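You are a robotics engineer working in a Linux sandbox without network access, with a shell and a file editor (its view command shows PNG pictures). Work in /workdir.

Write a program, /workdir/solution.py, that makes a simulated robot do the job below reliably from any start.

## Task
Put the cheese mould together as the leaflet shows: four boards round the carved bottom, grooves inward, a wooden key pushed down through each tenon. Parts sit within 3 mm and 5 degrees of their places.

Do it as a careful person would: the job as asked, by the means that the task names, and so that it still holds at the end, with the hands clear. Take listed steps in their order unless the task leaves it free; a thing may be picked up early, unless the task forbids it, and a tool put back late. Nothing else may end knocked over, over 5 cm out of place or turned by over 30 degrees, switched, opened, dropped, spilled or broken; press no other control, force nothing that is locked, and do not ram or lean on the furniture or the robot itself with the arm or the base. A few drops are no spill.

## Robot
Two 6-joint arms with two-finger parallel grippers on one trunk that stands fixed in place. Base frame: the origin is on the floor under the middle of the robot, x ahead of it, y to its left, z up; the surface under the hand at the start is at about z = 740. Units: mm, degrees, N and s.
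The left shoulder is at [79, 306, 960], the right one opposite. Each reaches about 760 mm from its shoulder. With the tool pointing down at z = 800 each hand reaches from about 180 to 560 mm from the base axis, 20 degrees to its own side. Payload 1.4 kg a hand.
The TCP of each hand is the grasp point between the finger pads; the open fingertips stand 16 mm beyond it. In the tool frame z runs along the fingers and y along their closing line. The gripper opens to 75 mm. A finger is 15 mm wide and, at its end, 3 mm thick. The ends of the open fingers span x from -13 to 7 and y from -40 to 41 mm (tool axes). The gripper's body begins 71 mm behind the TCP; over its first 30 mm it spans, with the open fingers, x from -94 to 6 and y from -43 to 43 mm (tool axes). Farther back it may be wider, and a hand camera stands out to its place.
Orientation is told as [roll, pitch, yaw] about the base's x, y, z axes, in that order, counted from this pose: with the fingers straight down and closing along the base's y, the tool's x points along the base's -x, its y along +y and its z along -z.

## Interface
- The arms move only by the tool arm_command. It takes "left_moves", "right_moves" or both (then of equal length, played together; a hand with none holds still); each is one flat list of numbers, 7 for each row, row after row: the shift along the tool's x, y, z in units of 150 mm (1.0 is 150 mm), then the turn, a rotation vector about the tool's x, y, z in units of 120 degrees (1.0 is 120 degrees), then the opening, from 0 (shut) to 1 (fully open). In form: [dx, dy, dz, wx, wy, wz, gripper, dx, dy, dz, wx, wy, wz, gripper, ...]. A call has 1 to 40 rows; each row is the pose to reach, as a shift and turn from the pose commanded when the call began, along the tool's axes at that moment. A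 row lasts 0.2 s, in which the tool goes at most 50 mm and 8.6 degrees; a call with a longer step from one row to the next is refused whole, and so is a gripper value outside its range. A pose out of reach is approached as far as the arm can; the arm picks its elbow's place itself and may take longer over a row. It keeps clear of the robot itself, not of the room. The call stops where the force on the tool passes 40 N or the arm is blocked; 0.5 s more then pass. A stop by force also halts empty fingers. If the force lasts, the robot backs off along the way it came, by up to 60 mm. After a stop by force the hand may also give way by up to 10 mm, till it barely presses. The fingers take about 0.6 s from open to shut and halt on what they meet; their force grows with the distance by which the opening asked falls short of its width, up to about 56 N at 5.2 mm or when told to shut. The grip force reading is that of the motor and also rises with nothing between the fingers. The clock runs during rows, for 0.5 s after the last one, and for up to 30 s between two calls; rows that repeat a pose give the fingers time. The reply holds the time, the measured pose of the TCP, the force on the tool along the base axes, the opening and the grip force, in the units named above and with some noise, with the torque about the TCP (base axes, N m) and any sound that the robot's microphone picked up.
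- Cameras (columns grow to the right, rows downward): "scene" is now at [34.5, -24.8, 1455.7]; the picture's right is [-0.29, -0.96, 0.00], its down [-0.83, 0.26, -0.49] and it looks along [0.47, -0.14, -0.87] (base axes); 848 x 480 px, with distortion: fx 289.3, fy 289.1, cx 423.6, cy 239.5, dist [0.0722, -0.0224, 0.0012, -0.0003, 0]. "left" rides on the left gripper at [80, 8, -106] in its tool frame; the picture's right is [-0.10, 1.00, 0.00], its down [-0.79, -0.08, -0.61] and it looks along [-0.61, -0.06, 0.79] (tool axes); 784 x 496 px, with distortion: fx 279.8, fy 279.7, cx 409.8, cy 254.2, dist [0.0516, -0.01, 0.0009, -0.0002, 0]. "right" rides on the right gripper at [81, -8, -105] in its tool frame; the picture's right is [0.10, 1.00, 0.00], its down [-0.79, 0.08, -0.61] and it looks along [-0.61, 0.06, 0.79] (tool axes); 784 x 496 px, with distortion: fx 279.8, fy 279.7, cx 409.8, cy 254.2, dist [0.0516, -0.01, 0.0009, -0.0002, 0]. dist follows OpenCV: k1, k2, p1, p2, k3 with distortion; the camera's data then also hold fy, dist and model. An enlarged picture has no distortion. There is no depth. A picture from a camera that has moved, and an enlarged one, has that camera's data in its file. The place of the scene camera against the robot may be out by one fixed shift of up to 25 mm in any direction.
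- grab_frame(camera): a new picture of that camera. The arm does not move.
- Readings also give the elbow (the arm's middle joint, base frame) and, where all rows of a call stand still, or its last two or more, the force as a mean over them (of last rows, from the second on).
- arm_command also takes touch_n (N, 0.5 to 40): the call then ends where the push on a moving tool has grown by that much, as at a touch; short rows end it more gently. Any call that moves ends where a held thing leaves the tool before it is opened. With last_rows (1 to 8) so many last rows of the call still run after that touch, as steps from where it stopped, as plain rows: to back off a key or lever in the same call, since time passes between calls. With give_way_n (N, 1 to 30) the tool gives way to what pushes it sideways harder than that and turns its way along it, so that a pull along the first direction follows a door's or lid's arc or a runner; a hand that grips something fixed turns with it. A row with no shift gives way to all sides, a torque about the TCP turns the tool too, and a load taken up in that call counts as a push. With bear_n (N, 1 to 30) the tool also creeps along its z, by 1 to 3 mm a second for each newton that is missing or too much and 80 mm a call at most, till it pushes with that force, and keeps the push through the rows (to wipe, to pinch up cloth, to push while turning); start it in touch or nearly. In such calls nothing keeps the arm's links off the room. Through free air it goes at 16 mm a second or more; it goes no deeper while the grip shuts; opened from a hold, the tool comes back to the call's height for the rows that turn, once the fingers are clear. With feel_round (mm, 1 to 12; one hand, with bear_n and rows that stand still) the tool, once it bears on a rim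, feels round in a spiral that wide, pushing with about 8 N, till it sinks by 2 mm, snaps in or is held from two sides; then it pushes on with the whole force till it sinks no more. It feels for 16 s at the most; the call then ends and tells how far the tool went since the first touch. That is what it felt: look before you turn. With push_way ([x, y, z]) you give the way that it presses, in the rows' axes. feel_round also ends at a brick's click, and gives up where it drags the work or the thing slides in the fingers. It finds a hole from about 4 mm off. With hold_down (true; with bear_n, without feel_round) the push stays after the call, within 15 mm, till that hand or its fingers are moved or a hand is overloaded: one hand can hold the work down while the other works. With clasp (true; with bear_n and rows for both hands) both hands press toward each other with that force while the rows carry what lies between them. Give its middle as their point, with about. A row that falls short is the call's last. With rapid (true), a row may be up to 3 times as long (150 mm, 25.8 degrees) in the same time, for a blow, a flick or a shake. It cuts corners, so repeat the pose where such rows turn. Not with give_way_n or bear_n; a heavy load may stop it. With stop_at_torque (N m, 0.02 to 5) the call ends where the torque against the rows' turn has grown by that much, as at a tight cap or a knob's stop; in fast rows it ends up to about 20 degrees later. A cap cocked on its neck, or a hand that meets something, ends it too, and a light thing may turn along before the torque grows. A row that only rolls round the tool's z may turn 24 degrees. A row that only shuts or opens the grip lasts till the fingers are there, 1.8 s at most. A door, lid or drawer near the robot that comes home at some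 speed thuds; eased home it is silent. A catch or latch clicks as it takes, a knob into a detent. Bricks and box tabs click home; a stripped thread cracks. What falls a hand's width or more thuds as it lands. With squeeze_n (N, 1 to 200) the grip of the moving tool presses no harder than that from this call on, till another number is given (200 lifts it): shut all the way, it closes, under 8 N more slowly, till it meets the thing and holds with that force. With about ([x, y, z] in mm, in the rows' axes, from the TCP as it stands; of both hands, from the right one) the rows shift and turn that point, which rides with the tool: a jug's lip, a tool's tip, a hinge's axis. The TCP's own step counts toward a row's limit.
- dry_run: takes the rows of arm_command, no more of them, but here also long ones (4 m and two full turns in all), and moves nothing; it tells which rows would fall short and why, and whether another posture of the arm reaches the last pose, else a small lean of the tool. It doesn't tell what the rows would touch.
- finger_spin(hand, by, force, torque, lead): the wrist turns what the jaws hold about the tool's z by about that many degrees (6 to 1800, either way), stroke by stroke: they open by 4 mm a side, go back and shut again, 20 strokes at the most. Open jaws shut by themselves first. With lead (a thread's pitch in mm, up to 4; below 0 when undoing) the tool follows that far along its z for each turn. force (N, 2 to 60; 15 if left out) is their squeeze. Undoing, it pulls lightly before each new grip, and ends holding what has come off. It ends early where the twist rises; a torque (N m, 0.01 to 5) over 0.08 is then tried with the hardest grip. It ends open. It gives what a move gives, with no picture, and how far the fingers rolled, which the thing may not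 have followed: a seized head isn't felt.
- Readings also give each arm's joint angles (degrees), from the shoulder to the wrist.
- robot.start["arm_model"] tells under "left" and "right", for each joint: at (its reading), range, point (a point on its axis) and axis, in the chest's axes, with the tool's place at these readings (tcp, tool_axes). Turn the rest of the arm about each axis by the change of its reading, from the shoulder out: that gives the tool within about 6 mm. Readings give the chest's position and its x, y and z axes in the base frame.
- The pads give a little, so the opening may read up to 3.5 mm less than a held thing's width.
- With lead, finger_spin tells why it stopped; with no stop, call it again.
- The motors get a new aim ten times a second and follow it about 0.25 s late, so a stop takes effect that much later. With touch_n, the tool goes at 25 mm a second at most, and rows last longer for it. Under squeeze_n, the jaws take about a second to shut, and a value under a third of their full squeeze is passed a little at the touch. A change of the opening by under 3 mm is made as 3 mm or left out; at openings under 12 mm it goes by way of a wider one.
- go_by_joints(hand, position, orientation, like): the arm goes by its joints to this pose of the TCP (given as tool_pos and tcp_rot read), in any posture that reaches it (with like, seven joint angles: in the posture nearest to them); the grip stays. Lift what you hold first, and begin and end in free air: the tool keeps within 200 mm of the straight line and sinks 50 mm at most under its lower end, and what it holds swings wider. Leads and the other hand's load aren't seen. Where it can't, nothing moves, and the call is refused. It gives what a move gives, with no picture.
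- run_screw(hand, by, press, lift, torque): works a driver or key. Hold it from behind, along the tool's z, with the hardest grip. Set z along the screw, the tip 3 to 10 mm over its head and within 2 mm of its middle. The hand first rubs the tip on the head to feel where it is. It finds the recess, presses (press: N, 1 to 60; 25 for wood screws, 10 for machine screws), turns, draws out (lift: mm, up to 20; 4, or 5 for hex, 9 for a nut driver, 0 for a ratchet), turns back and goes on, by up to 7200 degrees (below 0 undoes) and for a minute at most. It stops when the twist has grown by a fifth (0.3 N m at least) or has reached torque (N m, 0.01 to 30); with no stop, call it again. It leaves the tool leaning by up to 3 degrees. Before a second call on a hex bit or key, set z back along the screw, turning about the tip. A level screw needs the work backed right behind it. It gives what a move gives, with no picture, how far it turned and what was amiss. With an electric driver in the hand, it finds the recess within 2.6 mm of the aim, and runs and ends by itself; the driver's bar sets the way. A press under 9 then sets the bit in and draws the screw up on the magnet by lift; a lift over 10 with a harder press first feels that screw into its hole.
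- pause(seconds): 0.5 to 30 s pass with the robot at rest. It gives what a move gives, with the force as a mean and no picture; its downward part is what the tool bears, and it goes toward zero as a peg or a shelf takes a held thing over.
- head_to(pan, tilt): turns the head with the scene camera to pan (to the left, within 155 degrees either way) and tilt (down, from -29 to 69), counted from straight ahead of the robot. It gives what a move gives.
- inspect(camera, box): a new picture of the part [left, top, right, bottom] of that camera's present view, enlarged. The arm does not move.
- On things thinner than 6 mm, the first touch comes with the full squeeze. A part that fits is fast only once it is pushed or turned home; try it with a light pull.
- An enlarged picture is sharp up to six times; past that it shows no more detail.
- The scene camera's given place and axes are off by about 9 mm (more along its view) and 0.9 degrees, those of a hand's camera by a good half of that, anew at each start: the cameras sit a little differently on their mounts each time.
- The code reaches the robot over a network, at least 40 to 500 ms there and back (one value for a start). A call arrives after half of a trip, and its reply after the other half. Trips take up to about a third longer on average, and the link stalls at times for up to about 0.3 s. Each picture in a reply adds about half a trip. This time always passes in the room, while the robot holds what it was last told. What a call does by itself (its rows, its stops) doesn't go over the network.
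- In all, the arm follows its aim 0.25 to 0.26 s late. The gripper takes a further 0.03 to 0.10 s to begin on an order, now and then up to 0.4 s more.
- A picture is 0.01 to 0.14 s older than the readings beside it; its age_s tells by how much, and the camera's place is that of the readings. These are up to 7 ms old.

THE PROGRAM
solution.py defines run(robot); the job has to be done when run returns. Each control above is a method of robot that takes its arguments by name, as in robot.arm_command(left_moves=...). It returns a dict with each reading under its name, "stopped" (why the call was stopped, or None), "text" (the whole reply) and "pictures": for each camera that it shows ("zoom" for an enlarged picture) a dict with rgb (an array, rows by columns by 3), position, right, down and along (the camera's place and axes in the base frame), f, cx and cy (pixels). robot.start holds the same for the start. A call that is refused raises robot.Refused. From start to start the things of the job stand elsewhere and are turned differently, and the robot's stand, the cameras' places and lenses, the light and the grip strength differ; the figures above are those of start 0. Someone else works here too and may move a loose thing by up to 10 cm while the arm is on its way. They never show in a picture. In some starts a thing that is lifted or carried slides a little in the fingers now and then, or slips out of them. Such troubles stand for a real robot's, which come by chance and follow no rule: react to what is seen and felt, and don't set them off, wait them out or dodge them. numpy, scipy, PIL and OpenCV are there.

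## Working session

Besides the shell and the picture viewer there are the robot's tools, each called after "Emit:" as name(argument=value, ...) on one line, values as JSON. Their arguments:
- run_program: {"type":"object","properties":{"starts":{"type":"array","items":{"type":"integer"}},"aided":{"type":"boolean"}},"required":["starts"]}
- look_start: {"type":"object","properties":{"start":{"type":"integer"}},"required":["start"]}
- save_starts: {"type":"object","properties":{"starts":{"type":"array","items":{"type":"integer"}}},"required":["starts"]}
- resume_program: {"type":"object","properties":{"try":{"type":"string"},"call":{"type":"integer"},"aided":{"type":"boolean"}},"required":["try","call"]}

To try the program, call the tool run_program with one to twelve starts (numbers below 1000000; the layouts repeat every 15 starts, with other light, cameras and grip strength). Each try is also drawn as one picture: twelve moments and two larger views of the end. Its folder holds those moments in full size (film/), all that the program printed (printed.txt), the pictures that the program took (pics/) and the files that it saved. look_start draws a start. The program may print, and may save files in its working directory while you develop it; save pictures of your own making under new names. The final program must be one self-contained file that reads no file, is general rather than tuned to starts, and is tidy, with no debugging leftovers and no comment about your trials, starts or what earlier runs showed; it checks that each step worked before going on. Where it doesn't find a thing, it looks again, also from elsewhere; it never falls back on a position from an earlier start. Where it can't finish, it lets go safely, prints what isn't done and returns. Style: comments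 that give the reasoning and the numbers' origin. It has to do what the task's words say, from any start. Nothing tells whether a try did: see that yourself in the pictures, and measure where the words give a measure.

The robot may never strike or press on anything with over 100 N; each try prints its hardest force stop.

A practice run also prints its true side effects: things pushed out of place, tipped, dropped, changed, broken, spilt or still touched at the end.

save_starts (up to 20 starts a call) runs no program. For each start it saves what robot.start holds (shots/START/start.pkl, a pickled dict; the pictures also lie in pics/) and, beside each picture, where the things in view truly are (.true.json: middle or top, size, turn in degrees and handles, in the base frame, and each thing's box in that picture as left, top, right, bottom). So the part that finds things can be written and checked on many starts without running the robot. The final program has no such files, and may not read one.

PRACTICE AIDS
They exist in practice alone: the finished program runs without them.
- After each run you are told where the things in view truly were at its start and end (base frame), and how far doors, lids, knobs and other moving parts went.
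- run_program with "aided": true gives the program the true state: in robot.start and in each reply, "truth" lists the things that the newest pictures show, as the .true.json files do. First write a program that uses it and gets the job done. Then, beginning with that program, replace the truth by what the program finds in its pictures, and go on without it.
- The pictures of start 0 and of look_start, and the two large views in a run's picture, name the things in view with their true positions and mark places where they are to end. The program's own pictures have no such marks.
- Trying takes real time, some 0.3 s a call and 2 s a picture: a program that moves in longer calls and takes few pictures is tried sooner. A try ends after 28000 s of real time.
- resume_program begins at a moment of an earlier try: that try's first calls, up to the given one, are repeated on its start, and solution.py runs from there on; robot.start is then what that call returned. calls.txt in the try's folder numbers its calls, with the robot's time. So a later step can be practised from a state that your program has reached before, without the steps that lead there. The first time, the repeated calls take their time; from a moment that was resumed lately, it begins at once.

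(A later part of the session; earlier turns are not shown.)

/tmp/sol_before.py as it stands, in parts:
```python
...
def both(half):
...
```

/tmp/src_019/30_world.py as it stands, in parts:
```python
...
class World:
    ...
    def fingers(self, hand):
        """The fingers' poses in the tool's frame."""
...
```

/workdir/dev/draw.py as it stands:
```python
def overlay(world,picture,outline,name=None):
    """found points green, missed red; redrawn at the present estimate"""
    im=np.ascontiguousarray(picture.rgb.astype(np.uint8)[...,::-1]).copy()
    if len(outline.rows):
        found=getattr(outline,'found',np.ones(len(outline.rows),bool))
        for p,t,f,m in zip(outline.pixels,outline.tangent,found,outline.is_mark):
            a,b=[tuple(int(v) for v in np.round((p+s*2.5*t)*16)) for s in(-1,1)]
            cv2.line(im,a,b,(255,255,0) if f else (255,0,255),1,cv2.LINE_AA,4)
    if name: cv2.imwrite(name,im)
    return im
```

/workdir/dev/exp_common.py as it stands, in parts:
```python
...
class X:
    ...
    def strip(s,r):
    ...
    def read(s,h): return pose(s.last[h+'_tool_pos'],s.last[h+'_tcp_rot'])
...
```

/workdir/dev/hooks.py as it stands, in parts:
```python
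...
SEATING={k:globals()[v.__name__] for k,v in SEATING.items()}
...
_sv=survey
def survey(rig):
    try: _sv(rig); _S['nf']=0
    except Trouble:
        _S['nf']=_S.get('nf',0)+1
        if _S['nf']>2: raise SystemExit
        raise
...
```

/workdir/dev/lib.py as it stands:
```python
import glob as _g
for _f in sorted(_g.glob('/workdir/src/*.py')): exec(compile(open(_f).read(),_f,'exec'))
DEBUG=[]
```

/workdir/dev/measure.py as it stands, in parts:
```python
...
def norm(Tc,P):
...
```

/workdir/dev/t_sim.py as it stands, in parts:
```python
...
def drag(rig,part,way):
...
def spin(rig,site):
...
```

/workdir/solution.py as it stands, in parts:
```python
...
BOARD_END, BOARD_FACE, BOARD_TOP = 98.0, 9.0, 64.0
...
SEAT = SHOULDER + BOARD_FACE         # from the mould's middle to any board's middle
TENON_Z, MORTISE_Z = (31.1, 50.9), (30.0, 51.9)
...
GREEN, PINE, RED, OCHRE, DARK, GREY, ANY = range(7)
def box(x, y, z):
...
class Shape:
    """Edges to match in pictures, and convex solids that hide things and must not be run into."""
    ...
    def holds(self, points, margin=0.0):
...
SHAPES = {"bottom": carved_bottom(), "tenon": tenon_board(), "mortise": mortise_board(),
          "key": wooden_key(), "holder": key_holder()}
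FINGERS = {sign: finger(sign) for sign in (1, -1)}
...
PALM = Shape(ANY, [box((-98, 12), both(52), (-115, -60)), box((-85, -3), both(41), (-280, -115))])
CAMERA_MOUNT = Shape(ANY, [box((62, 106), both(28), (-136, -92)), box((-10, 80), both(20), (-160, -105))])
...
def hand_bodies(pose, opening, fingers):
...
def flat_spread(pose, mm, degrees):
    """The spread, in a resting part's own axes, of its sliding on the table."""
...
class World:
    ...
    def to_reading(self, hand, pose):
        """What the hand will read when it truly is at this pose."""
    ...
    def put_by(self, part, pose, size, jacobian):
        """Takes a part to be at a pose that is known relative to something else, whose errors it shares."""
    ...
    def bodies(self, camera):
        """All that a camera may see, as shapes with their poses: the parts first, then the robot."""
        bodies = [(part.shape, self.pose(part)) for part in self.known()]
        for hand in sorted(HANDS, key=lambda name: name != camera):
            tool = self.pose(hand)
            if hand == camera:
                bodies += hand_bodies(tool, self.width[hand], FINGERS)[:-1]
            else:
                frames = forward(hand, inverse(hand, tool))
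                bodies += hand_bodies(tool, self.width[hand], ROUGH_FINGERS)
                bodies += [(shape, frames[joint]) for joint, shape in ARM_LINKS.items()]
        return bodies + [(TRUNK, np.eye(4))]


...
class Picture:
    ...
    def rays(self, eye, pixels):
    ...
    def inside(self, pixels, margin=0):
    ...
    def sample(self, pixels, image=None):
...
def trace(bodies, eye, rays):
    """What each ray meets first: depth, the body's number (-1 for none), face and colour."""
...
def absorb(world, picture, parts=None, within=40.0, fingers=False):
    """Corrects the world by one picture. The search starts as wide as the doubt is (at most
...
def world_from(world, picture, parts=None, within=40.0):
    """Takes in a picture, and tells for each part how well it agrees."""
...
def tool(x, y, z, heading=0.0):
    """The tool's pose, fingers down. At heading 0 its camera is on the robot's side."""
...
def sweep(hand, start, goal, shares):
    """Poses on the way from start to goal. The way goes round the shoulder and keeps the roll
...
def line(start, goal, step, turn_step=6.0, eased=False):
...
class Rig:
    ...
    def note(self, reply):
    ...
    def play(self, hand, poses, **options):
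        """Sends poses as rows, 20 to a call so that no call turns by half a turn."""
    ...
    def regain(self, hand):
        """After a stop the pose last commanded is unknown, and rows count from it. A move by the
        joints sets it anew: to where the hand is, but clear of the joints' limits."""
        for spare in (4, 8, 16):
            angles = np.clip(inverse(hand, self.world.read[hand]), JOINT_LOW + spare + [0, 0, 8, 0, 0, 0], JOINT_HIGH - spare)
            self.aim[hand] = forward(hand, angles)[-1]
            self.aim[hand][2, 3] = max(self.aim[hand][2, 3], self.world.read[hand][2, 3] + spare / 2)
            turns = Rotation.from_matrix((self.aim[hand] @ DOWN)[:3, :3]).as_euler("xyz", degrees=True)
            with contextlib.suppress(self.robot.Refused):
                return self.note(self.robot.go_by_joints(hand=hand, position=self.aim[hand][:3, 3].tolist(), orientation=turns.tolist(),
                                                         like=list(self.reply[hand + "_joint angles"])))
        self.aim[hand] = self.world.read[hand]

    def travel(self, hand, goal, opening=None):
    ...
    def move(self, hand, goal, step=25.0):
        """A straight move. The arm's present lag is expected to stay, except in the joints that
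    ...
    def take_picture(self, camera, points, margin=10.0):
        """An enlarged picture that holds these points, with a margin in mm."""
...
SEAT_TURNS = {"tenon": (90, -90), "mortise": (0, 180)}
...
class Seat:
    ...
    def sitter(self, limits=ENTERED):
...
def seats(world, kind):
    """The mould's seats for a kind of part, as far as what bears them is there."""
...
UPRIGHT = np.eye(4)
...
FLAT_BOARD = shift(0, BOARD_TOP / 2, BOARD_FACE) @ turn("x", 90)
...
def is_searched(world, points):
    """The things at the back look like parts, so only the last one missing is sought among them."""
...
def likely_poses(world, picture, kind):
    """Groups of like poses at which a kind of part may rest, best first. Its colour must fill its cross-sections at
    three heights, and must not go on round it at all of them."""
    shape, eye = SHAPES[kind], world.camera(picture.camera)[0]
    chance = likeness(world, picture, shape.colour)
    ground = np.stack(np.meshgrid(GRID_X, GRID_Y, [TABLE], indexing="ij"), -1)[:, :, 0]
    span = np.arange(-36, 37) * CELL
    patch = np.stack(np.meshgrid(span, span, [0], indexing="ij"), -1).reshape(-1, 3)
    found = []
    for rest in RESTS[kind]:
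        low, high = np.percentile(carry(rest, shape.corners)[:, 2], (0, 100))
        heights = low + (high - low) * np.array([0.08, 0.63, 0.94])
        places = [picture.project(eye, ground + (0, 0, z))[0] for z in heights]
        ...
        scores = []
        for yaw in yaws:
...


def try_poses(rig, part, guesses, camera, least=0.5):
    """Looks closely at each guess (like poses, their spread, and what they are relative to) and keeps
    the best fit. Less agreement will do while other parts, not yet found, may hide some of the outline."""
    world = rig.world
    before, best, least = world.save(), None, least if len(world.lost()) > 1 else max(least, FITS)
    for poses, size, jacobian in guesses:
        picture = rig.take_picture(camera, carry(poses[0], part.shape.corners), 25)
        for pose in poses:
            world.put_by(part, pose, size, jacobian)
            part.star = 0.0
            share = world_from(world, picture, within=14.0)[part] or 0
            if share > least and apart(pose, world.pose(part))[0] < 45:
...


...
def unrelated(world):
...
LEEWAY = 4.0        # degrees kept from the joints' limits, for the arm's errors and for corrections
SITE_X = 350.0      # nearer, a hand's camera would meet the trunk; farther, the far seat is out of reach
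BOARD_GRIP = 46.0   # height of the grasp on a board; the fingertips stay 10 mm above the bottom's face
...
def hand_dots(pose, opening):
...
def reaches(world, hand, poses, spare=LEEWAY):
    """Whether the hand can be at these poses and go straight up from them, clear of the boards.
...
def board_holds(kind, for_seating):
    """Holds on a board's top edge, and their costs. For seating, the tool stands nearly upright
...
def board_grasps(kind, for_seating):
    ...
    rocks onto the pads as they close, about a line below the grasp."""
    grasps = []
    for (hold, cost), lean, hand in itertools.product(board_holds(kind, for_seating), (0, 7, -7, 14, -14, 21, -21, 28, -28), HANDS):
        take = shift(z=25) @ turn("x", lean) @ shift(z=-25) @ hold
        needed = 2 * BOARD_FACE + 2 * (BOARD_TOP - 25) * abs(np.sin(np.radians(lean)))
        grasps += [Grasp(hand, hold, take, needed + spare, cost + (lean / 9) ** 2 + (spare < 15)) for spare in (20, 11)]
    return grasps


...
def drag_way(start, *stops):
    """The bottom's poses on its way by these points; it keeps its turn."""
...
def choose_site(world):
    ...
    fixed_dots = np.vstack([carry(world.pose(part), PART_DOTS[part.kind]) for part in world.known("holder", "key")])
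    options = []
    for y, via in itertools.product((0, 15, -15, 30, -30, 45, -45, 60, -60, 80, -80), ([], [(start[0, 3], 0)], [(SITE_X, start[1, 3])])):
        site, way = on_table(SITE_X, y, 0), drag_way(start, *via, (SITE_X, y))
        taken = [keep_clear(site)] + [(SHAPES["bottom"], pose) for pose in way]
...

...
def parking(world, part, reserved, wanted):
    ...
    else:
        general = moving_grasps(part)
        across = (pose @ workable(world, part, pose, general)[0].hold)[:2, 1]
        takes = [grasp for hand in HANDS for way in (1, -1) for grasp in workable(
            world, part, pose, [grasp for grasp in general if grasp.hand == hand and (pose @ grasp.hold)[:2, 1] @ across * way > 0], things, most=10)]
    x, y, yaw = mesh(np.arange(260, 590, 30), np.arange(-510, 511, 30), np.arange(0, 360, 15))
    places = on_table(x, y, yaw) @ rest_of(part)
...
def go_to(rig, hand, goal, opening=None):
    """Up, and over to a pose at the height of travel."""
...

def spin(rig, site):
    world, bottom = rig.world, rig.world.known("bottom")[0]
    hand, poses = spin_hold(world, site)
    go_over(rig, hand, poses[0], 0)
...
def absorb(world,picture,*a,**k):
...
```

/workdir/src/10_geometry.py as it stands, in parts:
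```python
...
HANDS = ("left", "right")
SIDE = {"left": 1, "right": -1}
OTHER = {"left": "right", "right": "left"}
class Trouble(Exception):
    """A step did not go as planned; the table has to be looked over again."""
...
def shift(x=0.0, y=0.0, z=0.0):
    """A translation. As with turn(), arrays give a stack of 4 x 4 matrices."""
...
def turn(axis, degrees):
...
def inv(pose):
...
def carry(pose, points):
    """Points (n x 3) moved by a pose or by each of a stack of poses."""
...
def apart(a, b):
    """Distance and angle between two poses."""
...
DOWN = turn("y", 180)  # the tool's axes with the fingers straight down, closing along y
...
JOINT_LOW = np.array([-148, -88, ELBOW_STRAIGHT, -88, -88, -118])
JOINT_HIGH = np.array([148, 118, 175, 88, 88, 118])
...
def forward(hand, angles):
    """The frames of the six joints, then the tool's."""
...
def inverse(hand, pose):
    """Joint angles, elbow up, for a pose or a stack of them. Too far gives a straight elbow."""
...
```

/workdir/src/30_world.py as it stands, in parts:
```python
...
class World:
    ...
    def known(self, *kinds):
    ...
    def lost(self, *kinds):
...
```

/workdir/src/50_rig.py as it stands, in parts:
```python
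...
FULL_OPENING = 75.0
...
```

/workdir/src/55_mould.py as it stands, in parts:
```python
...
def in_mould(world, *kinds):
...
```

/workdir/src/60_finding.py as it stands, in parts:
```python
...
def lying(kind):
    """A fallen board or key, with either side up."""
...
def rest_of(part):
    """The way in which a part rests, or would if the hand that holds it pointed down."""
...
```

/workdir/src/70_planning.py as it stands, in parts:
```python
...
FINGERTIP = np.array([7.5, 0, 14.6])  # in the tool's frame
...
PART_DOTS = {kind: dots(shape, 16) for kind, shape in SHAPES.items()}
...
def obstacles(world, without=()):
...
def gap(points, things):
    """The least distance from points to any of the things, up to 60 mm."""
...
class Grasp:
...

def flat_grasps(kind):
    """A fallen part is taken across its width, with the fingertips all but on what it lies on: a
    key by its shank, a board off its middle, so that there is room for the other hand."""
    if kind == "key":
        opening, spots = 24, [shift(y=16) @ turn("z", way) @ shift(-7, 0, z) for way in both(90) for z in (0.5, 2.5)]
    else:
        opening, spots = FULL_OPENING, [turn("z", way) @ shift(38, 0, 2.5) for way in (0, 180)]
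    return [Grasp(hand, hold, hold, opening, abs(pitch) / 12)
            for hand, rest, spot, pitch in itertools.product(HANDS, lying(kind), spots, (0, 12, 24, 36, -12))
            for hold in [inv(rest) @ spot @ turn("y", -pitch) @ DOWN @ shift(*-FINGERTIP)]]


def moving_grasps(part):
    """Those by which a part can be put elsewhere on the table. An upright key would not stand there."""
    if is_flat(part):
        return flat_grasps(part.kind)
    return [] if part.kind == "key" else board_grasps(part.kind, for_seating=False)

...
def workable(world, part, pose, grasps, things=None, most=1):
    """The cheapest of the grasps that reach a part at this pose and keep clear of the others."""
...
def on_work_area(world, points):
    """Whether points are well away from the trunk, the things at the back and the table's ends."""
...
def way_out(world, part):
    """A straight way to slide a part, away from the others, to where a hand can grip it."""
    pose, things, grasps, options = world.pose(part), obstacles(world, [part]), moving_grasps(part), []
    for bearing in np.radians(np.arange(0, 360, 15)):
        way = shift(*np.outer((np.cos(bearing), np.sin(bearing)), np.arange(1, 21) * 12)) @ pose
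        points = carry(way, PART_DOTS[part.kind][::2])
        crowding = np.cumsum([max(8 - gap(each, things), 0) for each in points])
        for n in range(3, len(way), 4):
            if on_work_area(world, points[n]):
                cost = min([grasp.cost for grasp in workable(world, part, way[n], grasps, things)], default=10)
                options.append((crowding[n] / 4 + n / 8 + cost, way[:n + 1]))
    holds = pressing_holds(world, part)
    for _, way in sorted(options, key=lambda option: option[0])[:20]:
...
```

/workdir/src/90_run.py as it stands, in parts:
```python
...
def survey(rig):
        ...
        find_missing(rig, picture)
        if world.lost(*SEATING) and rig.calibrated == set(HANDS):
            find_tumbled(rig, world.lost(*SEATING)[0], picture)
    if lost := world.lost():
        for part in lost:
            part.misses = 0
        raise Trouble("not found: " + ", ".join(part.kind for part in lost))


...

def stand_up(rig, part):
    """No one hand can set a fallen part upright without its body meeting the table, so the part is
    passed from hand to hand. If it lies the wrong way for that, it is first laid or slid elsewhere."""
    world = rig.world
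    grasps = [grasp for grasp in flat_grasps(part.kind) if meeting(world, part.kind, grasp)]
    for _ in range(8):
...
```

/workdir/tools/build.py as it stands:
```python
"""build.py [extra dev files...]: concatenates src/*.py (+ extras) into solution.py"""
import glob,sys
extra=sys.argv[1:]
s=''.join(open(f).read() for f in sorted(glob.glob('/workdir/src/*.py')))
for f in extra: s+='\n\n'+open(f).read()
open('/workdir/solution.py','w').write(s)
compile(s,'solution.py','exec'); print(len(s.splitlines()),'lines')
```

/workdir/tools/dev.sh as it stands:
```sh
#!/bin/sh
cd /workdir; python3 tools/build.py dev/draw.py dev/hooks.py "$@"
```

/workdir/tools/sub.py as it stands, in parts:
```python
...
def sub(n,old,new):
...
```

```bash
cd /workdir; cat tools/sub.py; cat > /tmp/e.py <<'EOF'
exec(open('/workdir/tools/sub.py').read())
sub(70,'''def flat_grasps(kind):
    """A fallen part is taken across its width, with the fingertips all but on what it lies on: a
    key by its shank, a board off its middle, so that there is room for the other hand."""
    if kind == "key":
        opening, spots = 24, [shift(y=16) @ turn("z", way) @ shift(-7, 0, z) for way in both(90) for z in (0.5, 2.5)]
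    else:
        opening, spots = FULL_OPENING, [turn("z", way) @ shift(38, 0, 2.5) for way in (0, 180)]
    return [Grasp(hand, hold, hold, opening, abs(pitch) / 12)
            for hand, rest, spot, pitch in itertools.product(HANDS, lying(kind), spots, (0, 12, 24, 36, -12))
            for hold in [inv(rest) @ spot @ turn("y", -pitch) @ DOWN @ shift(*-FINGERTIP)]]
''','''def flat_grasps(kind, for_passing):
    """A fallen part is taken across its width, with the fingertips all but on what it lies on: a
    key by its shank, a board off its middle if there is to be room for the other hand. A board that
    leans on something can only be taken half as deep, or the lower finger would meet the table."""
    if kind == "key":
        opening, spots = 24, [(shift(y=16) @ turn("z", way) @ shift(-7, 0, z), 0) for way in both(90) for z in (0.5, 2.5)]
    else:
        alongs = {"tenon": (38, 0, -38), "mortise": (38, 0, -38, 75, -75)}[kind][:1 if for_passing else None]
        opening, spots = FULL_OPENING, [(turn("z", way) @ shift(along, 0, z), abs(along - 38) / 30 + 3 * (z > 5))
                                        for way in (0, 180) for along in alongs for z in (2.5, 9)]
    pitches = (0, 12, 24, 36, -12) + (() if for_passing else (-24,))
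    return [Grasp(hand, hold, hold, opening, cost + abs(pitch) / 12)
            for hand, rest, (spot, cost), pitch in itertools.product(HANDS, lying(kind), spots, pitches)
            for hold in [inv(rest) @ spot @ turn("y", -pitch) @ DOWN @ shift(*-FINGERTIP)]]
''')
sub(70,'''        return flat_grasps(part.kind)
''','''        return flat_grasps(part.kind, for_passing=False)
''')
sub(90,'''flat_grasps(part.kind) if meeting''','''flat_grasps(part.kind, for_passing=True) if meeting''')
sub(70,'''    """A straight way to slide a part, away from the others, to where a hand can grip it."""
    pose, things, grasps, options = world.pose(part), obstacles(world, [part]), moving_grasps(part), []
    for bearing in np.radians(np.arange(0, 360, 15)):
        way = shift(*np.outer((np.cos(bearing), np.sin(bearing)), np.arange(1, 21) * 12)) @ pose
        points = carry(way, PART_DOTS[part.kind][::2])
        crowding = np.cumsum([max(8 - gap(each, things), 0) for each in points])
        for n in range(3, len(way), 4):
            if on_work_area(world, points[n]):
                cost = min([grasp.cost for grasp in workable(world, part, way[n], grasps, things)], default=10)
                options.append((crowding[n] / 4 + n / 8 + cost, way[:n + 1]))
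''','''    """A straight way to slide a part, away from the others, to where a hand can grip it. It may
    swing round on the way, so it keeps farther off the mould. If its upper side slopes, the
    fingertips have no purchase downhill."""
    pose, things, grasps, options = world.pose(part), obstacles(world, [part]), moving_grasps(part), []
    mould = [(board.shape, world.pose(board)) for board in in_mould(world, "tenon", "mortise") if board is not part]
    downhill = (pose @ inv(rest_of(part)))[:2, 2]
    for direction in turn("z", np.arange(0, 360, 15))[:, :2, 0]:
        way = shift(*np.outer(direction, np.arange(1, 21) * 12)) @ pose
        points = carry(way, PART_DOTS[part.kind][::2])
        crowding = np.cumsum([max(8 - gap(each, things), 0) + max(30 - gap(each, mould), 0) / 4 for each in points])
        for n in range(3, len(way), 4):
            if on_work_area(world, points[n]):
                cost = min([grasp.cost for grasp in workable(world, part, way[n], grasps, things)], default=10)
                options.append((crowding[n] / 4 + n / 8 + cost + 30 * max(direction @ downhill, 0), way[:n + 1]))
''')
sub(90,'''def survey(rig):
''','''def may_be_covered(world):
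    """Whether all that is missing may lie under a fallen board, which is then best moved first."""
    return not world.lost("bottom", "tenon", "mortise") and any(map(is_flat, world.known("tenon", "mortise")))


def survey(rig):
''')
sub(90,'''        if world.lost(*SEATING) and rig.calibrated == set(HANDS):
''','''        if world.lost(*SEATING) and rig.calibrated == set(HANDS) and not may_be_covered(world):
''')
sub(90,'''    if lost := world.lost():
        for part in lost:
            part.misses = 0
        raise Trouble("not found: " + ", ".join(part.kind for part in lost))
''','''    for part in world.lost():
        part.misses = 0
    if world.lost() and not may_be_covered(world):
        raise Trouble("not found: " + ", ".join(part.kind for part in world.lost()))
''')
sub(90,'''        stand_up(rig, part)
    for board in world.known("tenon", "mortise"):
''','''        stand_up(rig, part)
        if world.lost():
            raise Trouble(f"a {world.lost()[0].kind} may have been uncovered")
    for board in world.known("tenon", "mortise"):
''')
EOF
python3 /tmp/e.py; sh tools/dev.sh; printf '042_start135 153\n042_start131 215\n' >> dev/resume.txt
```

```text
import glob
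def sub(n,old,new):
    f=glob.glob(f'/workdir/src/{n}_*.py')[0]; s=open(f).read()
    assert s.count(old)==1,(s.count(old),old[:80])
    open(f,'w').write(s.replace(old,new))
2426 lines
```

Emit:
resume_program(try="042_start135", call=153)

```text
start 135: the program ran to its end; ended at 805 s after 472 calls; force stops 0; side effects: none; picture: runs/043_start135/film.png
truly, at the start (base frame, mm): carved mould bottom middle [509.0, -181.0, 751.0], turned -113.0 degrees; tenon board middle [634.0, 181.0, 772.0], turned -130.0 degrees; mortise board middle [302.0, 206.0, 772.0], turned 133.0 degrees; tenon board middle [319.0, -359.0, 772.0], turned 143.0 degrees; mortise board middle [615.0, -516.0, 772.0], turned -99.0 degrees; wooden key middle [452.0, 145.0, 773.0], turned -90.0 degrees; wooden key middle [512.0, 145.0, 773.0], turned -90.0 degrees; wooden key middle [452.0, -445.0, 773.0], turned -90.0 degrees; wooden key middle [512.0, -445.0, 773.0], turned -90.0 degrees
truly, at the end (base frame, mm): carved mould bottom middle [358.0, -36.0, 751.0], turned -92.0 degrees; tenon board middle [426.0, -37.0, 772.0], turned 88.0 degrees; mortise board middle [361.0, 32.0, 772.0], turned 178.0 degrees; tenon board middle [291.0, -32.0, 772.0], turned -92.0 degrees; mortise board middle [355.0, -102.0, 772.0], turned -2.0 degrees; wooden key middle [429.0, 44.0, 794.0], turned 178.0 degrees; wooden key middle [294.0, 49.0, 794.0], turned 178.0 degrees; wooden key middle [422.0, -119.0, 794.0], turned 177.0 degrees; wooden key middle [288.0, -113.0, 794.0], turned 178.0 degrees
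The mould is together.
real 802 s, 216 pictures
```

Emit:
resume_program(try="042_start131", call=215)

```text
start 131: the program ran to its end; ended at 1086 s after 533 calls; force stops 0; side effects: none; picture: runs/044_start131/film.png
truly, at the start (base frame, mm): carved mould bottom middle [362.0, 152.0, 751.0], turned -48.0 degrees; tenon board middle [574.0, 236.0, 772.0], turned 127.0 degrees; mortise board middle [540.0, 512.0, 772.0], turned -3.0 degrees; tenon board middle [405.0, 7.0, 772.0], turned 160.0 degrees; mortise board middle [585.0, -122.0, 772.0], turned 70.0 degrees; wooden key middle [452.0, 445.0, 773.0], turned -90.0 degrees; wooden key middle [512.0, 445.0, 773.0], turned -90.0 degrees; wooden key middle [452.0, -145.0, 773.0], turned -90.0 degrees; wooden key middle [512.0, -145.0, 773.0], turned -90.0 degrees
truly, at the end (base frame, mm): carved mould bottom middle [346.0, 40.0, 751.0], turned -89.0 degrees; tenon board middle [413.0, 42.0, 772.0], turned 90.0 degrees; mortise board middle [346.0, -26.0, 772.0], turned 1.0 degrees; tenon board middle [279.0, 41.0, 772.0], turned -90.0 degrees; mortise board middle [346.0, 109.0, 772.0], turned -179.0 degrees; wooden key middle [414.0, 123.0, 794.0], turned -179.0 degrees; wooden key middle [278.0, 122.0, 794.0], turned -180.0 degrees; wooden key middle [412.0, -39.0, 794.0], turned 180.0 degrees; wooden key middle [279.0, -40.0, 794.0], turned -179.0 degrees
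The mould is together.
real 943 s, 269 pictures
```

```bash
cd /workdir; mkdir -p backup/src_044; cp src/* backup/src_044/; for r in 043_start135 044_start131; do cp runs/$r/log.txt logs/$r.txt; done; grep -n "^[A-Z]" logs/044_start131.txt | grep -v "CHECKPOINT\|SECURE" | cut -c1-110 | head -24; awk '{l=length($0); h[int(l/10)*10]++} END{for(k in h) if(k>=110) print k,h[k]}' src/*.py | sort -n; cat > tools/lint.py <<'EOF'
"""unused names, locals, args in the final build"""
import ast,sys,collections,re
s=open(sys.argv[1]).read(); t=ast.parse(s)
loads=collections.Counter(n.id for n in ast.walk(t) if isinstance(n,ast.Name) and isinstance(n.ctx,ast.Load))
attrs=collections.Counter(n.attr for n in ast.walk(t) if isinstance(n,ast.Attribute) and isinstance(n.ctx,ast.Load))
for n in t.body:
    names=[]
    if isinstance(n,(ast.FunctionDef,ast.ClassDef)): names=[n.name]
    elif isinstance(n,ast.Assign): names=[x.id for tg in n.targets for x in ast.walk(tg) if isinstance(x,ast.Name)]
    elif isinstance(n,(ast.Import,ast.ImportFrom)): names=[a.asname or a.name for a in n.names]
    for x in names:
        if not loads[x]: print('unused global',x)
    if isinstance(n,ast.ClassDef):
        for m in n.body:
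            if isinstance(m,ast.FunctionDef) and not attrs[m.name] and not m.name.startswith('__'): print('unused method',n.name,m.name)
for n in ast.walk(t):
    if isinstance(n,ast.Attribute) and isinstance(n.ctx,ast.Store) and not attrs[n.attr]: print('unused attr',n.attr)
    if isinstance(n,ast.FunctionDef):
        l={x.id for x in ast.walk(n) if isinstance(x,ast.Name) and isinstance(x.ctx,ast.Load)}
        for x in ast.walk(n):
            if isinstance(x,ast.Name) and isinstance(x.ctx,ast.Store) and x.id not in l and x.id!='_': print('unused local',n.name,x.id)
            if isinstance(x,ast.arg) and x.arg not in l and x.arg!='self': print('unused arg',n.name,x.arg)
G={x for n in t.body if isinstance(n,(ast.FunctionDef,ast.ClassDef)) for x in [n.name]}
for n in ast.walk(t):
    if isinstance(n,ast.FunctionDef):
        sh={x.id for x in ast.walk(n) if isinstance(x,ast.Name) and isinstance(x.ctx,ast.Store)}|{x.arg for x in ast.walk(n) if isinstance(x,ast.arg)}
        if sh&G: print('shadows',n.name,sh&G)
for i,l in enumerate(s.splitlines(),1):
    if len(l)>130: print(i,len(l),l.strip()[:70])
EOF
cat > tools/build.py <<'EOF'
"""build.py [extra dev files...]: concatenates src/*.py (+ extras) into solution.py; with no extras the trace lines are left out"""
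import glob,sys,re
extra=sys.argv[1:]
s=''.join(open(f).read() for f in sorted(glob.glob('/workdir/src/*.py')))
if not extra: s=re.sub(r'(?m)^ *trace_step\(.*\n','',s)
for f in extra: s+='\n\n'+open(f).read()
open('/workdir/solution.py','w').write(s)
compile(s,'solution.py','exec'); print(len(s.splitlines()),'lines')
EOF
python3 tools/build.py; python3 tools/lint.py solution.py
```

```text
4:SURVEY
46:TUMBLED 29 2 [526.3 -73.3 740.0] [520.4 -109.5 791.9][-86.9 -45.9 67.0] 5s
118:STAND_UP mortise3@[518.7 -111.6 781.1]
119:PARK mortise3@[518.7 -111.6 781.1]
121:TAKE mortise3@[518.7 -111.6 781.1] right c4.3 o75
136:LIFT mortise3@[519.2 -112.0 781.1]
139:SET_DOWN mortise3@[517.1 -112.4 812.3]
149:RELEASE mortise3@[380.8 -200.9 748.6]
154:TAKE mortise3@[379.9 -203.0 749.0] right c0.0 o75
167:LIFT mortise3@[380.9 -202.8 748.9]
170:HAND_OVER mortise3@[377.2 -205.8 787.7] left c0.0 o40
189:UNLOAD mortise3@[380.7 -5.9 919.1]
190:PARK mortise3@[380.7 -5.9 919.1]
191:SET_DOWN mortise3@[380.7 -5.9 919.1]
203:RELEASE mortise3@[500.1 92.3 740.3]
207:FIND_GROOVE mortise3@[499.9 91.9 740.0]
208:FIND_GROOVE mortise4@[539.9 508.6 740.0]
210:TAKE mortise3@[499.9 91.9 740.0] left c0.9 o38
226:LIFT mortise3@[499.5 91.2 740.0]
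229:SEAT_MORTISE_BOARD mortise3@[492.8 93.2 770.0] [342.6 105.1 740.0]
287:RELEASE mortise3@[341.8 103.2 740.0]
292:PARK mortise4@[540.1 508.1 740.0]
294:TAKE mortise4@[540.1 508.1 740.0] left c2.0 o38
308:LIFT mortise4@[539.9 509.3 740.0]
20 235
30 206
40 193
50 179
60 144
70 160
80 156
90 205
110 74
120 29
130 10
140 1
150 3
180 1
2297 lines
unused global run
shadows inverse {'rest'}
shadows weigh_star {'clear'}
shadows lying {'rest'}
shadows rest_of {'rest'}
shadows likely_poses {'rest'}
shadows board_grasps {'take'}
shadows flat_grasps {'rest'}
shadows release {'rest'}
shadows hand {'rest'}
shadows to_reading {'rest'}
shadows bodies {'tool'}
871 136 return self.note(self.robot.go_by_joints(hand=hand, position=self.aim[
1131 134 for a, b in itertools.combinations(world.known("tenon"), 2) if apart(w
1133 151 return [([seat.pose()], flat_spread(UPRIGHT, 8, 3), world.part(seat.ba
1167 132 depth, _, _, foretold = [each.reshape(tints.shape[:2]) for each in tra
1316 132 for (hold, cost), lean, hand in itertools.product(board_holds(kind, fo
1435 140 pairs = min((list(zip(parts, order)) for order in itertools.permutatio
1499 137 for y, via in itertools.product((0, 15, -15, 30, -30, 45, -45, 60, -60
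1612 150 world, part, pose, [grasp for grasp in general if grasp.hand == hand a
1831 137 rig.play(hand, [world.to_reading(hand, pose) @ lag for pose in line(be
1930 132 tips = [carry(world.pose(board), [(end * BOARD_END, 0, np.mean(TENON_Z
2136 133 for pose, opening in ((tool(380, 200 * SIDE[hand], 960), FULL_OPENING)
2140 138 absorb(world, rig.take_picture(hand, carry(world.pose(hand), box((-30,
```

```bash
cd /workdir; awk 'length($0)>120 && $0 !~ /trace_step/ {print substr(FILENAME,5,2) ": " $0}' src/*.py
```

```text
20: ROUGH_FINGERS = {sign: Shape(ANY, [(solid[:, None] + box(both(3), both(1), both(3))).reshape(-1, 3) for solid in shape.solids])
20:     return [(fingers[sign], pose @ shift(y=sign * opening / 2)) for sign in (1, -1)] + [(PALM, pose), (CAMERA_MOUNT, pose)]
40:         ends = np.vstack([carry(bodies[n][1], bodies[n][0].edges.reshape(-1, 3)) for n in self.jacobians]).reshape(-1, 2, 3)
40:         peak = (here > before) & (here >= after) & picture.inside(across[:, 4:-4], 2) & (abs(steps[4:-4]) <= reach[:, None])
40:     clear = picture.inside(pixels) & (trace(world.bodies(picture.camera), eye, picture.rays(eye, pixels))[0] > depth - 1)
50:             angles = np.clip(inverse(hand, self.world.read[hand]), JOINT_LOW + spare + [0, 0, 8, 0, 0, 0], JOINT_HIGH - spare)
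50:                 return self.note(self.robot.go_by_joints(hand=hand, position=self.aim[hand][:3, 3].tolist(), orientation=turns.tolist(),
50:         self.play(hand, [self.world.to_reading(hand, pose) for pose in sweep(hand, start, goal, np.r_[shares, 1, 1, 1])])
60:         layers = [np.where(picture.inside(pixels), picture.sample(pixels, chance), np.float32(0.3)) for pixels in places]
60:             cuts = [shape.holds(carry(inv(turn("z", yaw) @ rest), patch + (0, 0, z))).reshape(len(span), -1) for z in heights]
60:         for i, j in np.argwhere((best == cv2.dilate(best, np.ones((11, 11)))) & (best > 0.35) & is_searched(world, ground)):
60:             alike = [turn("z", way) @ face for way in (0, 180) for face in lying(kind)] if rest is FLAT_BOARD else [rest]
60:                 for a, b in itertools.combinations(world.known("tenon"), 2) if apart(world.pose(a), world.pose(b))[0] < 2 * SEAT + 15]
60:     return [([seat.pose()], flat_spread(UPRIGHT, 8, 3), world.part(seat.base)[1]) for seat in seats(world, kind) if not seat.sitter()] if begun else []
60:             try_poses(rig, part, [(poses, flat_spread(poses[0], 40, 10), unrelated(world)) for poses in groups], picture.camera)
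60:         depth, _, _, foretold = [each.reshape(tints.shape[:2]) for each in trace(world.bodies(picture.camera), self.eye, self.rays)]
70:     blocks = sum(np.linalg.norm((poses - pose) * (200, 200, 200, 1), axis=(-2, -1)) < 40 for pose in world.blocked[hand])
70:     alongs = {"tenon": (5, -20, 30, 48, -45), "mortise": (26, 0, -30, 50, -55, 75, -75)}[kind][:1 if for_seating else None]
70:     return [(turn("z", way) @ shift(-along, 0, BOARD_GRIP) @ turn("y", -pitch) @ DOWN, abs(pitch) / 12 + abs(along) / 30)
70:     for (hold, cost), lean, hand in itertools.product(board_holds(kind, for_seating), (0, 7, -7, 14, -14, 21, -21, 28, -28), HANDS):
70:         opening, spots = 24, [(shift(y=16) @ turn("z", way) @ shift(-7, 0, z), 0) for way in both(90) for z in (0.5, 2.5)]
70:         if spare.max(initial=0) > best[0] and gap(hand_dots(hold, opening), hand_bodies(grasp.hold, grasp.opening, FINGERS)) > 8:
70:     parts = [seat.sitter() for seat in begun] or [part for part in world.known(kind) if part not in in_mould(world, kind)]
70:     pairs = min((list(zip(parts, order)) for order in itertools.permutations(begun or open_seats)), key=lambda pairs: sum(map(cost, pairs)))
70:     for y, via in itertools.product((0, 15, -15, 30, -30, 45, -45, 60, -60, 80, -80), ([], [(start[0, 3], 0)], [(SITE_X, start[1, 3])])):
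70:         crowding = max(10 - gap(fixed_dots, taken[:1]), 0) + max(15 - gap(carry(np.array(way), PART_DOTS["bottom"]), fixed), 0)
70:     costs = [np.where(reaches(world, grasp.hand, places @ grasp.take, LEEWAY + 2), grasp.cost, np.inf) for grasp in grasps]
70:             world, part, pose, [grasp for grasp in general if grasp.hand == hand and (pose @ grasp.hold)[:2, 1] @ across * way > 0], things, most=10)]
80:         rig.play(hand, [world.to_reading(hand, pose) @ lag for pose in line(before, level @ stretch[0], 12) + list(level @ stretch[1:])])
80:     world.put_by(bottom, poses[-1] @ inv(poses[1]) @ world.pose(bottom), flat_spread(UPRIGHT, 6, 6), world.hand(hand)[1])
85:     tips = [carry(world.pose(board), [(end * BOARD_END, 0, np.mean(TENON_Z)) for end in (1, -1)]) for board in world.known("tenon")]
85:         points = np.vstack([carry(world.pose(board), board.shape.corners), carry(seat.pose(), box(both(80), (40,), (50,)))])
85:     steps = [(rim + 16, 1.0, np.inf), (rim + 5, 1.0, 4.5), (rim + 2.5, 0, 4.5), (rim - 4.5, 0, 2.5), (15, 1.2, 6), (-5, 1.2, 8.5)]
90:     for pose, opening in ((tool(380, 200 * SIDE[hand], 960), FULL_OPENING), (tool(380, 60 * SIDE[hand], 930, -60 * SIDE[hand]), 30)):
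90:         absorb(world, rig.take_picture(hand, carry(world.pose(hand), box((-30, 8), both(opening / 2 + 18), (-40, 15)))), [], fingers=True)
90:             drag(rig, world.known("bottom")[0], drag_way(here, way[min(ahead + 2, len(way) - 1)][:2, 3]) + way[ahead + 3:])
```

```bash
cd /workdir; cat > /tmp/e.py <<'EOF'
exec(open('/workdir/tools/sub.py').read())
import re
f='/workdir/src/10_geometry.py'; s=open(f).read()
open(f,'w').write('''"""Puts the cheese mould together in the leaflet's order: the carved bottom, the two tenon boards,
the two mortise boards, the four keys.

The parts are found by their colours, then followed by matching their edges in enlarged pictures.
The same pictures tell the arms' and cameras' errors, so all moves are planned as true poses. Each
step is checked by the grip's width and by looking. If a check fails, the hands are made safe, the
table is looked over anew, and the work goes on from what is found there.
"""
'''+s)
sub(20,'''ROUGH_FINGERS = {sign: Shape(ANY, [(solid[:, None] + box(both(3), both(1), both(3))).reshape(-1, 3) for solid in shape.solids])
''','''PADDING = box(both(3), both(1), both(3))
ROUGH_FINGERS = {sign: Shape(ANY, [(solid[:, None] + PADDING).reshape(-1, 3) for solid in shape.solids])
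''')
sub(20,'''    return [(fingers[sign], pose @ shift(y=sign * opening / 2)) for sign in (1, -1)] + [(PALM, pose), (CAMERA_MOUNT, pose)]
''','''    jaws = [(fingers[sign], pose @ shift(y=sign * opening / 2)) for sign in (1, -1)]
    return jaws + [(PALM, pose), (CAMERA_MOUNT, pose)]
''')
sub(30,'''            tool = self.pose(hand)
            if hand == camera:
                bodies += hand_bodies(tool, self.width[hand], FINGERS)[:-1]
            else:
                frames = forward(hand, inverse(hand, tool))
                bodies += hand_bodies(tool, self.width[hand], ROUGH_FINGERS)
''','''            pose = self.pose(hand)
            if hand == camera:
                bodies += hand_bodies(pose, self.width[hand], FINGERS)[:-1]
            else:
                frames = forward(hand, inverse(hand, pose))
                bodies += hand_bodies(pose, self.width[hand], ROUGH_FINGERS)
''')
sub(40,'''        ends = np.vstack([carry(bodies[n][1], bodies[n][0].edges.reshape(-1, 3)) for n in self.jacobians]).reshape(-1, 2, 3)
''','''        ends = np.vstack([carry(bodies[n][1], bodies[n][0].edges) for n in self.jacobians])
''')
sub(40,'''        peak = (here > before) & (here >= after) & picture.inside(across[:, 4:-4], 2) & (abs(steps[4:-4]) <= reach[:, None])
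''','''        peak = (here > before) & (here >= after)
        peak &= picture.inside(across[:, 4:-4], 2) & (abs(steps[4:-4]) <= reach[:, None])
''')
sub(40,'''    clear = picture.inside(pixels) & (trace(world.bodies(picture.camera), eye, picture.rays(eye, pixels))[0] > depth - 1)
    clear = clear.reshape(5, 3).all(1)
    if clear.sum() < 3:
        return
    green = np.log(picture.sample(pixels.reshape(5, 3, 2))[clear, :, 1] + 6)
''','''    nearest = trace(world.bodies(picture.camera), eye, picture.rays(eye, pixels))[0]
    seen = (picture.inside(pixels) & (nearest > depth - 1)).reshape(5, 3).all(1)
    if seen.sum() < 3:
        return
    green = np.log(picture.sample(pixels.reshape(5, 3, 2))[seen, :, 1] + 6)
''')
sub(50,'''        for spare in (4, 8, 16):
            angles = np.clip(inverse(hand, self.world.read[hand]), JOINT_LOW + spare + [0, 0, 8, 0, 0, 0], JOINT_HIGH - spare)
            self.aim[hand] = forward(hand, angles)[-1]
            self.aim[hand][2, 3] = max(self.aim[hand][2, 3], self.world.read[hand][2, 3] + spare / 2)
            turns = Rotation.from_matrix((self.aim[hand] @ DOWN)[:3, :3]).as_euler("xyz", degrees=True)
            with contextlib.suppress(self.robot.Refused):
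                return self.note(self.robot.go_by_joints(hand=hand, position=self.aim[hand][:3, 3].tolist(), orientation=turns.tolist(),
                                                         like=list(self.reply[hand + "_joint angles"])))
        self.aim[hand] = self.world.read[hand]
''','''        here, posture = self.world.read[hand], list(self.reply[hand + "_joint angles"])
        for spare in (4, 8, 16):
            angles = np.clip(inverse(hand, here), JOINT_LOW + spare + [0, 0, 8, 0, 0, 0], JOINT_HIGH - spare)
            aim = self.aim[hand] = forward(hand, angles)[-1]
            aim[2, 3] = max(aim[2, 3], here[2, 3] + spare / 2)
            turns = Rotation.from_matrix((aim @ DOWN)[:3, :3]).as_euler("xyz", degrees=True)
            with contextlib.suppress(self.robot.Refused):
                return self.note(self.robot.go_by_joints(hand=hand, position=aim[:3, 3].tolist(),
                                                         orientation=turns.tolist(), like=posture))
        self.aim[hand] = here
''')
sub(50,'''        self.play(hand, [self.world.to_reading(hand, pose) for pose in sweep(hand, start, goal, np.r_[shares, 1, 1, 1])])
''','''        poses = sweep(hand, start, goal, np.r_[shares, 1, 1, 1])
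        self.play(hand, [self.world.to_reading(hand, pose) for pose in poses])
''')
sub(60,'''    """Groups of like poses at which a kind of part may rest, best first. Its colour must fill its cross-sections at
    three heights, and must not go on round it at all of them."""
''','''    """Groups of like poses at which a kind of part may rest, best first. Its colour must fill its
    cross-sections at three heights, and must not go on round it at all of them."""
''')
sub(60,'''        layers = [np.where(picture.inside(pixels), picture.sample(pixels, chance), np.float32(0.3)) for pixels in places]
''','''        layers = [np.where(picture.inside(pixels), picture.sample(pixels, chance), np.float32(0.3))
                  for pixels in places]
''')
sub(60,'''            cuts = [shape.holds(carry(inv(turn("z", yaw) @ rest), patch + (0, 0, z))).reshape(len(span), -1) for z in heights]
''','''            cuts = [shape.holds(carry(inv(turn("z", yaw) @ rest), patch + (0, 0, z))).reshape(len(span), -1)
                    for z in heights]
''')
sub(60,'''        for i, j in np.argwhere((best == cv2.dilate(best, np.ones((11, 11)))) & (best > 0.35) & is_searched(world, ground)):
            # A flat board's outline hardly tells which edge is its top, or which face is up.
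            alike = [turn("z", way) @ face for way in (0, 180) for face in lying(kind)] if rest is FLAT_BOARD else [rest]
''','''        peaks = (best == cv2.dilate(best, np.ones((11, 11)))) & (best > 0.35)
        # A flat board's outline hardly tells which edge is its top, or which face is up.
        alike = [turn("z", way) @ face for way in (0, 180) for face in lying(kind)] if rest is FLAT_BOARD else [rest]
        for i, j in np.argwhere(peaks & is_searched(world, ground)):
''')
sub(60,'''                for a, b in itertools.combinations(world.known("tenon"), 2) if apart(world.pose(a), world.pose(b))[0] < 2 * SEAT + 15]
    begun = kind in SEAT_TURNS and in_mould(world, *SEAT_TURNS)
    return [([seat.pose()], flat_spread(UPRIGHT, 8, 3), world.part(seat.base)[1]) for seat in seats(world, kind) if not seat.sitter()] if begun else []
''','''                for a, b in itertools.combinations(world.known("tenon"), 2)
                if apart(world.pose(a), world.pose(b))[0] < 2 * SEAT + 15]
    if kind in SEAT_TURNS and in_mould(world, *SEAT_TURNS):
        return [([seat.pose()], flat_spread(UPRIGHT, 8, 3), world.part(seat.base)[1])
                for seat in seats(world, kind) if not seat.sitter()]
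    return []
''')
sub(60,'''            try_poses(rig, part, [(poses, flat_spread(poses[0], 40, 10), unrelated(world)) for poses in groups], picture.camera)
''','''            guesses = [(poses, flat_spread(poses[0], 40, 10), unrelated(world)) for poses in groups]
            try_poses(rig, part, guesses, picture.camera)
''')
sub(60,'''        depth, _, _, foretold = [each.reshape(tints.shape[:2]) for each in trace(world.bodies(picture.camera), self.eye, self.rays)]
''','''        depth, _, _, foretold = [each.reshape(tints.shape[:2])
                                 for each in trace(world.bodies(picture.camera), self.eye, self.rays)]
''')
sub(70,'''    blocks = sum(np.linalg.norm((poses - pose) * (200, 200, 200, 1), axis=(-2, -1)) < 40 for pose in world.blocked[hand])
''','''    blocks = sum(np.linalg.norm((poses - pose) * (200, 200, 200, 1), axis=(-2, -1)) < 40
                 for pose in world.blocked[hand])
''')
sub(70,'''    alongs = {"tenon": (5, -20, 30, 48, -45), "mortise": (26, 0, -30, 50, -55, 75, -75)}[kind][:1 if for_seating else None]
    pitches = (0, 12) if for_seating else (0, 12, 24, 36, -12, -24)
    return [(turn("z", way) @ shift(-along, 0, BOARD_GRIP) @ turn("y", -pitch) @ DOWN, abs(pitch) / 12 + abs(along) / 30)
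            for way in (0, 180) for along in alongs for pitch in pitches]
''','''    alongs = {"tenon": (5, -20, 30, 48, -45), "mortise": (26, 0, -30, 50, -55, 75, -75)}[kind]
    alongs, pitches = (alongs[:1], (0, 12)) if for_seating else (alongs, (0, 12, 24, 36, -12, -24))
    return [(turn("z", way) @ shift(-along, 0, BOARD_GRIP) @ turn("y", -pitch) @ DOWN,
             abs(pitch) / 12 + abs(along) / 30) for way, along, pitch in itertools.product((0, 180), alongs, pitches)]
''')
sub(70,'''    grasps = []
    for (hold, cost), lean, hand in itertools.product(board_holds(kind, for_seating), (0, 7, -7, 14, -14, 21, -21, 28, -28), HANDS):
        take = shift(z=25) @ turn("x", lean) @ shift(z=-25) @ hold
        needed = 2 * BOARD_FACE + 2 * (BOARD_TOP - 25) * abs(np.sin(np.radians(lean)))
        grasps += [Grasp(hand, hold, take, needed + spare, cost + (lean / 9) ** 2 + (spare < 15)) for spare in (20, 11)]
''','''    grasps, leans = [], (0, 7, -7, 14, -14, 21, -21, 28, -28)
    for (hold, cost), lean, hand in itertools.product(board_holds(kind, for_seating), leans, HANDS):
        leant = shift(z=25) @ turn("x", lean) @ shift(z=-25) @ hold
        needed = 2 * BOARD_FACE + 2 * (BOARD_TOP - 25) * abs(np.sin(np.radians(lean)))
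        grasps += [Grasp(hand, hold, leant, needed + spare, cost + (lean / 9) ** 2 + (spare < 15))
                   for spare in (20, 11)]
''')
sub(70,'''        opening, spots = 24, [(shift(y=16) @ turn("z", way) @ shift(-7, 0, z), 0) for way in both(90) for z in (0.5, 2.5)]
''','''        opening, spots = 24, [(shift(y=16) @ turn("z", way) @ shift(-7, 0, z), 0)
                              for way in both(90) for z in (0.5, 2.5)]
''')
sub(70,'''        if spare.max(initial=0) > best[0] and gap(hand_dots(hold, opening), hand_bodies(grasp.hold, grasp.opening, FINGERS)) > 8:
''','''        room = gap(hand_dots(hold, opening), hand_bodies(grasp.hold, grasp.opening, FINGERS))
        if spare.max(initial=0) > best[0] and room > 8:
''')
sub(70,'''    parts = [seat.sitter() for seat in begun] or [part for part in world.known(kind) if part not in in_mould(world, kind)]
''','''    loose = [part for part in world.known(kind) if part not in in_mould(world, kind)]
    parts = [seat.sitter() for seat in begun] or loose
''')
sub(70,'''    pairs = min((list(zip(parts, order)) for order in itertools.permutations(begun or open_seats)), key=lambda pairs: sum(map(cost, pairs)))
    part, seat = min(pairs, key=cost)
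''','''    sharings = [list(zip(parts, order)) for order in itertools.permutations(begun or open_seats)]
    part, seat = min(min(sharings, key=lambda pairs: sum(map(cost, pairs))), key=cost)
''')
sub(70,'''    options = []
    for y, via in itertools.product((0, 15, -15, 30, -30, 45, -45, 60, -60, 80, -80), ([], [(start[0, 3], 0)], [(SITE_X, start[1, 3])])):
''','''    options, detours = [], ([], [(start[0, 3], 0)], [(SITE_X, start[1, 3])])
    for y, via in itertools.product((0, 15, -15, 30, -30, 45, -45, 60, -60, 80, -80), detours):
''')
sub(70,'''        crowding = max(10 - gap(fixed_dots, taken[:1]), 0) + max(15 - gap(carry(np.array(way), PART_DOTS["bottom"]), fixed), 0)
''','''        swept = carry(np.array(way), PART_DOTS["bottom"])
        crowding = max(10 - gap(fixed_dots, taken[:1]), 0) + max(15 - gap(swept, fixed), 0)
''')
sub(70,'''    costs = [np.where(reaches(world, grasp.hand, places @ grasp.take, LEEWAY + 2), grasp.cost, np.inf) for grasp in grasps]
''','''    costs = [np.where(reaches(world, grasp.hand, places @ grasp.take, LEEWAY + 2), grasp.cost, np.inf)
             for grasp in grasps]
''')
sub(70,'''        general = moving_grasps(part)
        across = (pose @ workable(world, part, pose, general)[0].hold)[:2, 1]
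        takes = [grasp for hand in HANDS for way in (1, -1) for grasp in workable(
            world, part, pose, [grasp for grasp in general if grasp.hand == hand and (pose @ grasp.hold)[:2, 1] @ across * way > 0], things, most=10)]
''','''        # The best few of each hand, and of each way round, leave the most places open.
        general, takes = moving_grasps(part), []
        across = (pose @ workable(world, part, pose, general)[0].hold)[:2, 1]
        for hand, way in itertools.product(HANDS, (across, -across)):
            alike = [grasp for grasp in general if grasp.hand == hand and (pose @ grasp.hold)[:2, 1] @ way > 0]
            takes += workable(world, part, pose, alike, things, most=10)
''')
sub(80,'''        rig.play(hand, [world.to_reading(hand, pose) @ lag for pose in line(before, level @ stretch[0], 12) + list(level @ stretch[1:])])
''','''        rows = line(before, level @ stretch[0], 12) + list(level @ stretch[1:])
        rig.play(hand, [world.to_reading(hand, pose) @ lag for pose in rows])
''')
sub(80,'''    world.put_by(bottom, poses[-1] @ inv(poses[1]) @ world.pose(bottom), flat_spread(UPRIGHT, 6, 6), world.hand(hand)[1])
    rig.move(hand, poses[-1] @ inv(poses[1]) @ poses[0])
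''','''    motion = poses[-1] @ inv(poses[1])
    world.put_by(bottom, motion @ world.pose(bottom), flat_spread(UPRIGHT, 6, 6), world.hand(hand)[1])
    rig.move(hand, motion @ poses[0])
''')
sub(80,'''def spin(rig, site):
''','''def spin(rig, site):
    """Turns the bottom by pushing at its edge with the shut fingers."""
''')
sub(85,'''    tips = [carry(world.pose(board), [(end * BOARD_END, 0, np.mean(TENON_Z)) for end in (1, -1)]) for board in world.known("tenon")]
''','''    tips = [carry(world.pose(board), [(end * BOARD_END, 0, np.mean(TENON_Z)) for end in (1, -1)])
            for board in world.known("tenon")]
''')
sub(85,'''        points = np.vstack([carry(world.pose(board), board.shape.corners), carry(seat.pose(), box(both(80), (40,), (50,)))])
''','''        points = np.vstack([carry(world.pose(board), board.shape.corners),
                            carry(seat.pose(), box(both(80), (40,), (50,)))])
''')
sub(85,'''    steps = [(rim + 16, 1.0, np.inf), (rim + 5, 1.0, 4.5), (rim + 2.5, 0, 4.5), (rim - 4.5, 0, 2.5), (15, 1.2, 6), (-5, 1.2, 8.5)]
''','''    steps = [(rim + 16, 1.0, np.inf), (rim + 5, 1.0, 4.5), (rim + 2.5, 0, 4.5), (rim - 4.5, 0, 2.5),
             (15, 1.2, 6), (-5, 1.2, 8.5)]
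''')
sub(90,'''    world = rig.world
    for pose, opening in ((tool(380, 200 * SIDE[hand], 960), FULL_OPENING), (tool(380, 60 * SIDE[hand], 930, -60 * SIDE[hand]), 30)):
        rest(rig, OTHER[hand])
        go_to(rig, hand, pose, opening)
        world_from(world, rig.take_picture(hand, carry(pose, box(both(300), both(300), (100,)))))
        absorb(world, rig.take_picture(hand, carry(world.pose(hand), box((-30, 8), both(opening / 2 + 18), (-40, 15)))), [], fingers=True)
    world_from(world, rig.take_picture(hand, carry(pose, box(both(300), both(300), (100,)))))
''','''    world, side, wide = rig.world, SIDE[hand], box(both(300), both(300), (100,))
    for pose, opening in ((tool(380, 200 * side, 960), FULL_OPENING), (tool(380, 60 * side, 930, -60 * side), 30)):
        rest(rig, OTHER[hand])
        go_to(rig, hand, pose, opening)
        world_from(world, rig.take_picture(hand, carry(pose, wide)))
        fingertips = carry(world.pose(hand), box((-30, 8), both(opening / 2 + 18), (-40, 15)))
        absorb(world, rig.take_picture(hand, fingertips), [], fingers=True)
    world_from(world, rig.take_picture(hand, carry(pose, wide)))
''')
sub(90,'''            drag(rig, world.known("bottom")[0], drag_way(here, way[min(ahead + 2, len(way) - 1)][:2, 3]) + way[ahead + 3:])
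''','''            joining = drag_way(here, way[min(ahead + 2, len(way) - 1)][:2, 3])
            drag(rig, world.known("bottom")[0], joining + way[ahead + 3:])
''')
import glob
for f in glob.glob('/workdir/src/*.py'):
    s=open(f).read(); s2=re.sub(r'\brest\(rig','move_aside(rig',s)
    if s2!=s: open(f,'w').write(s2)
EOF
python3 /tmp/e.py; grep -ln "[^_]rest(rig" dev/*.py; python3 tools/build.py; sed -i 's/len(l)>130/len(l)>120/' tools/lint.py; python3 tools/lint.py solution.py; python3 - <<'EOF'
exec(open('/workdir/solution.py').read())
e=SHAPES['tenon'].edges; T=shift(1,2,3)@turn('z',30)
print(np.abs(carry(T,e)-carry(T,e.reshape(-1,3)).reshape(-1,2,3)).max(), carry(T,e).shape, carry(T,PALM.edges).shape)
EOF
timeout 570 python3 dev/t_sim.py 0 5 2>&1 | tail -8 | cut -c1-200
```

```text
dev/exp_lag.py
2335 lines
unused global run
0.0 (92, 2, 3) (0, 2, 3)
0 ok takes 15 troubles 0 t4 y-44 
1 ok takes 22 troubles 0 t6 y1 take tl(c0.2 p0 l0 o38); SLIP 294,200; take tl(c0.2 p0 l0 o38); >290,300,120; drag b; take tl(c0.2 p0 l0 o38); SLIPflat 311,225; take tl(c0.0 p0 l90 o75); over; >290,-30
2 ok takes 10 troubles 0 t2 y2 
3 ok takes 13 troubles 0 t3 y3 
4 ok takes 10 troubles 0 t2 y-11 
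```

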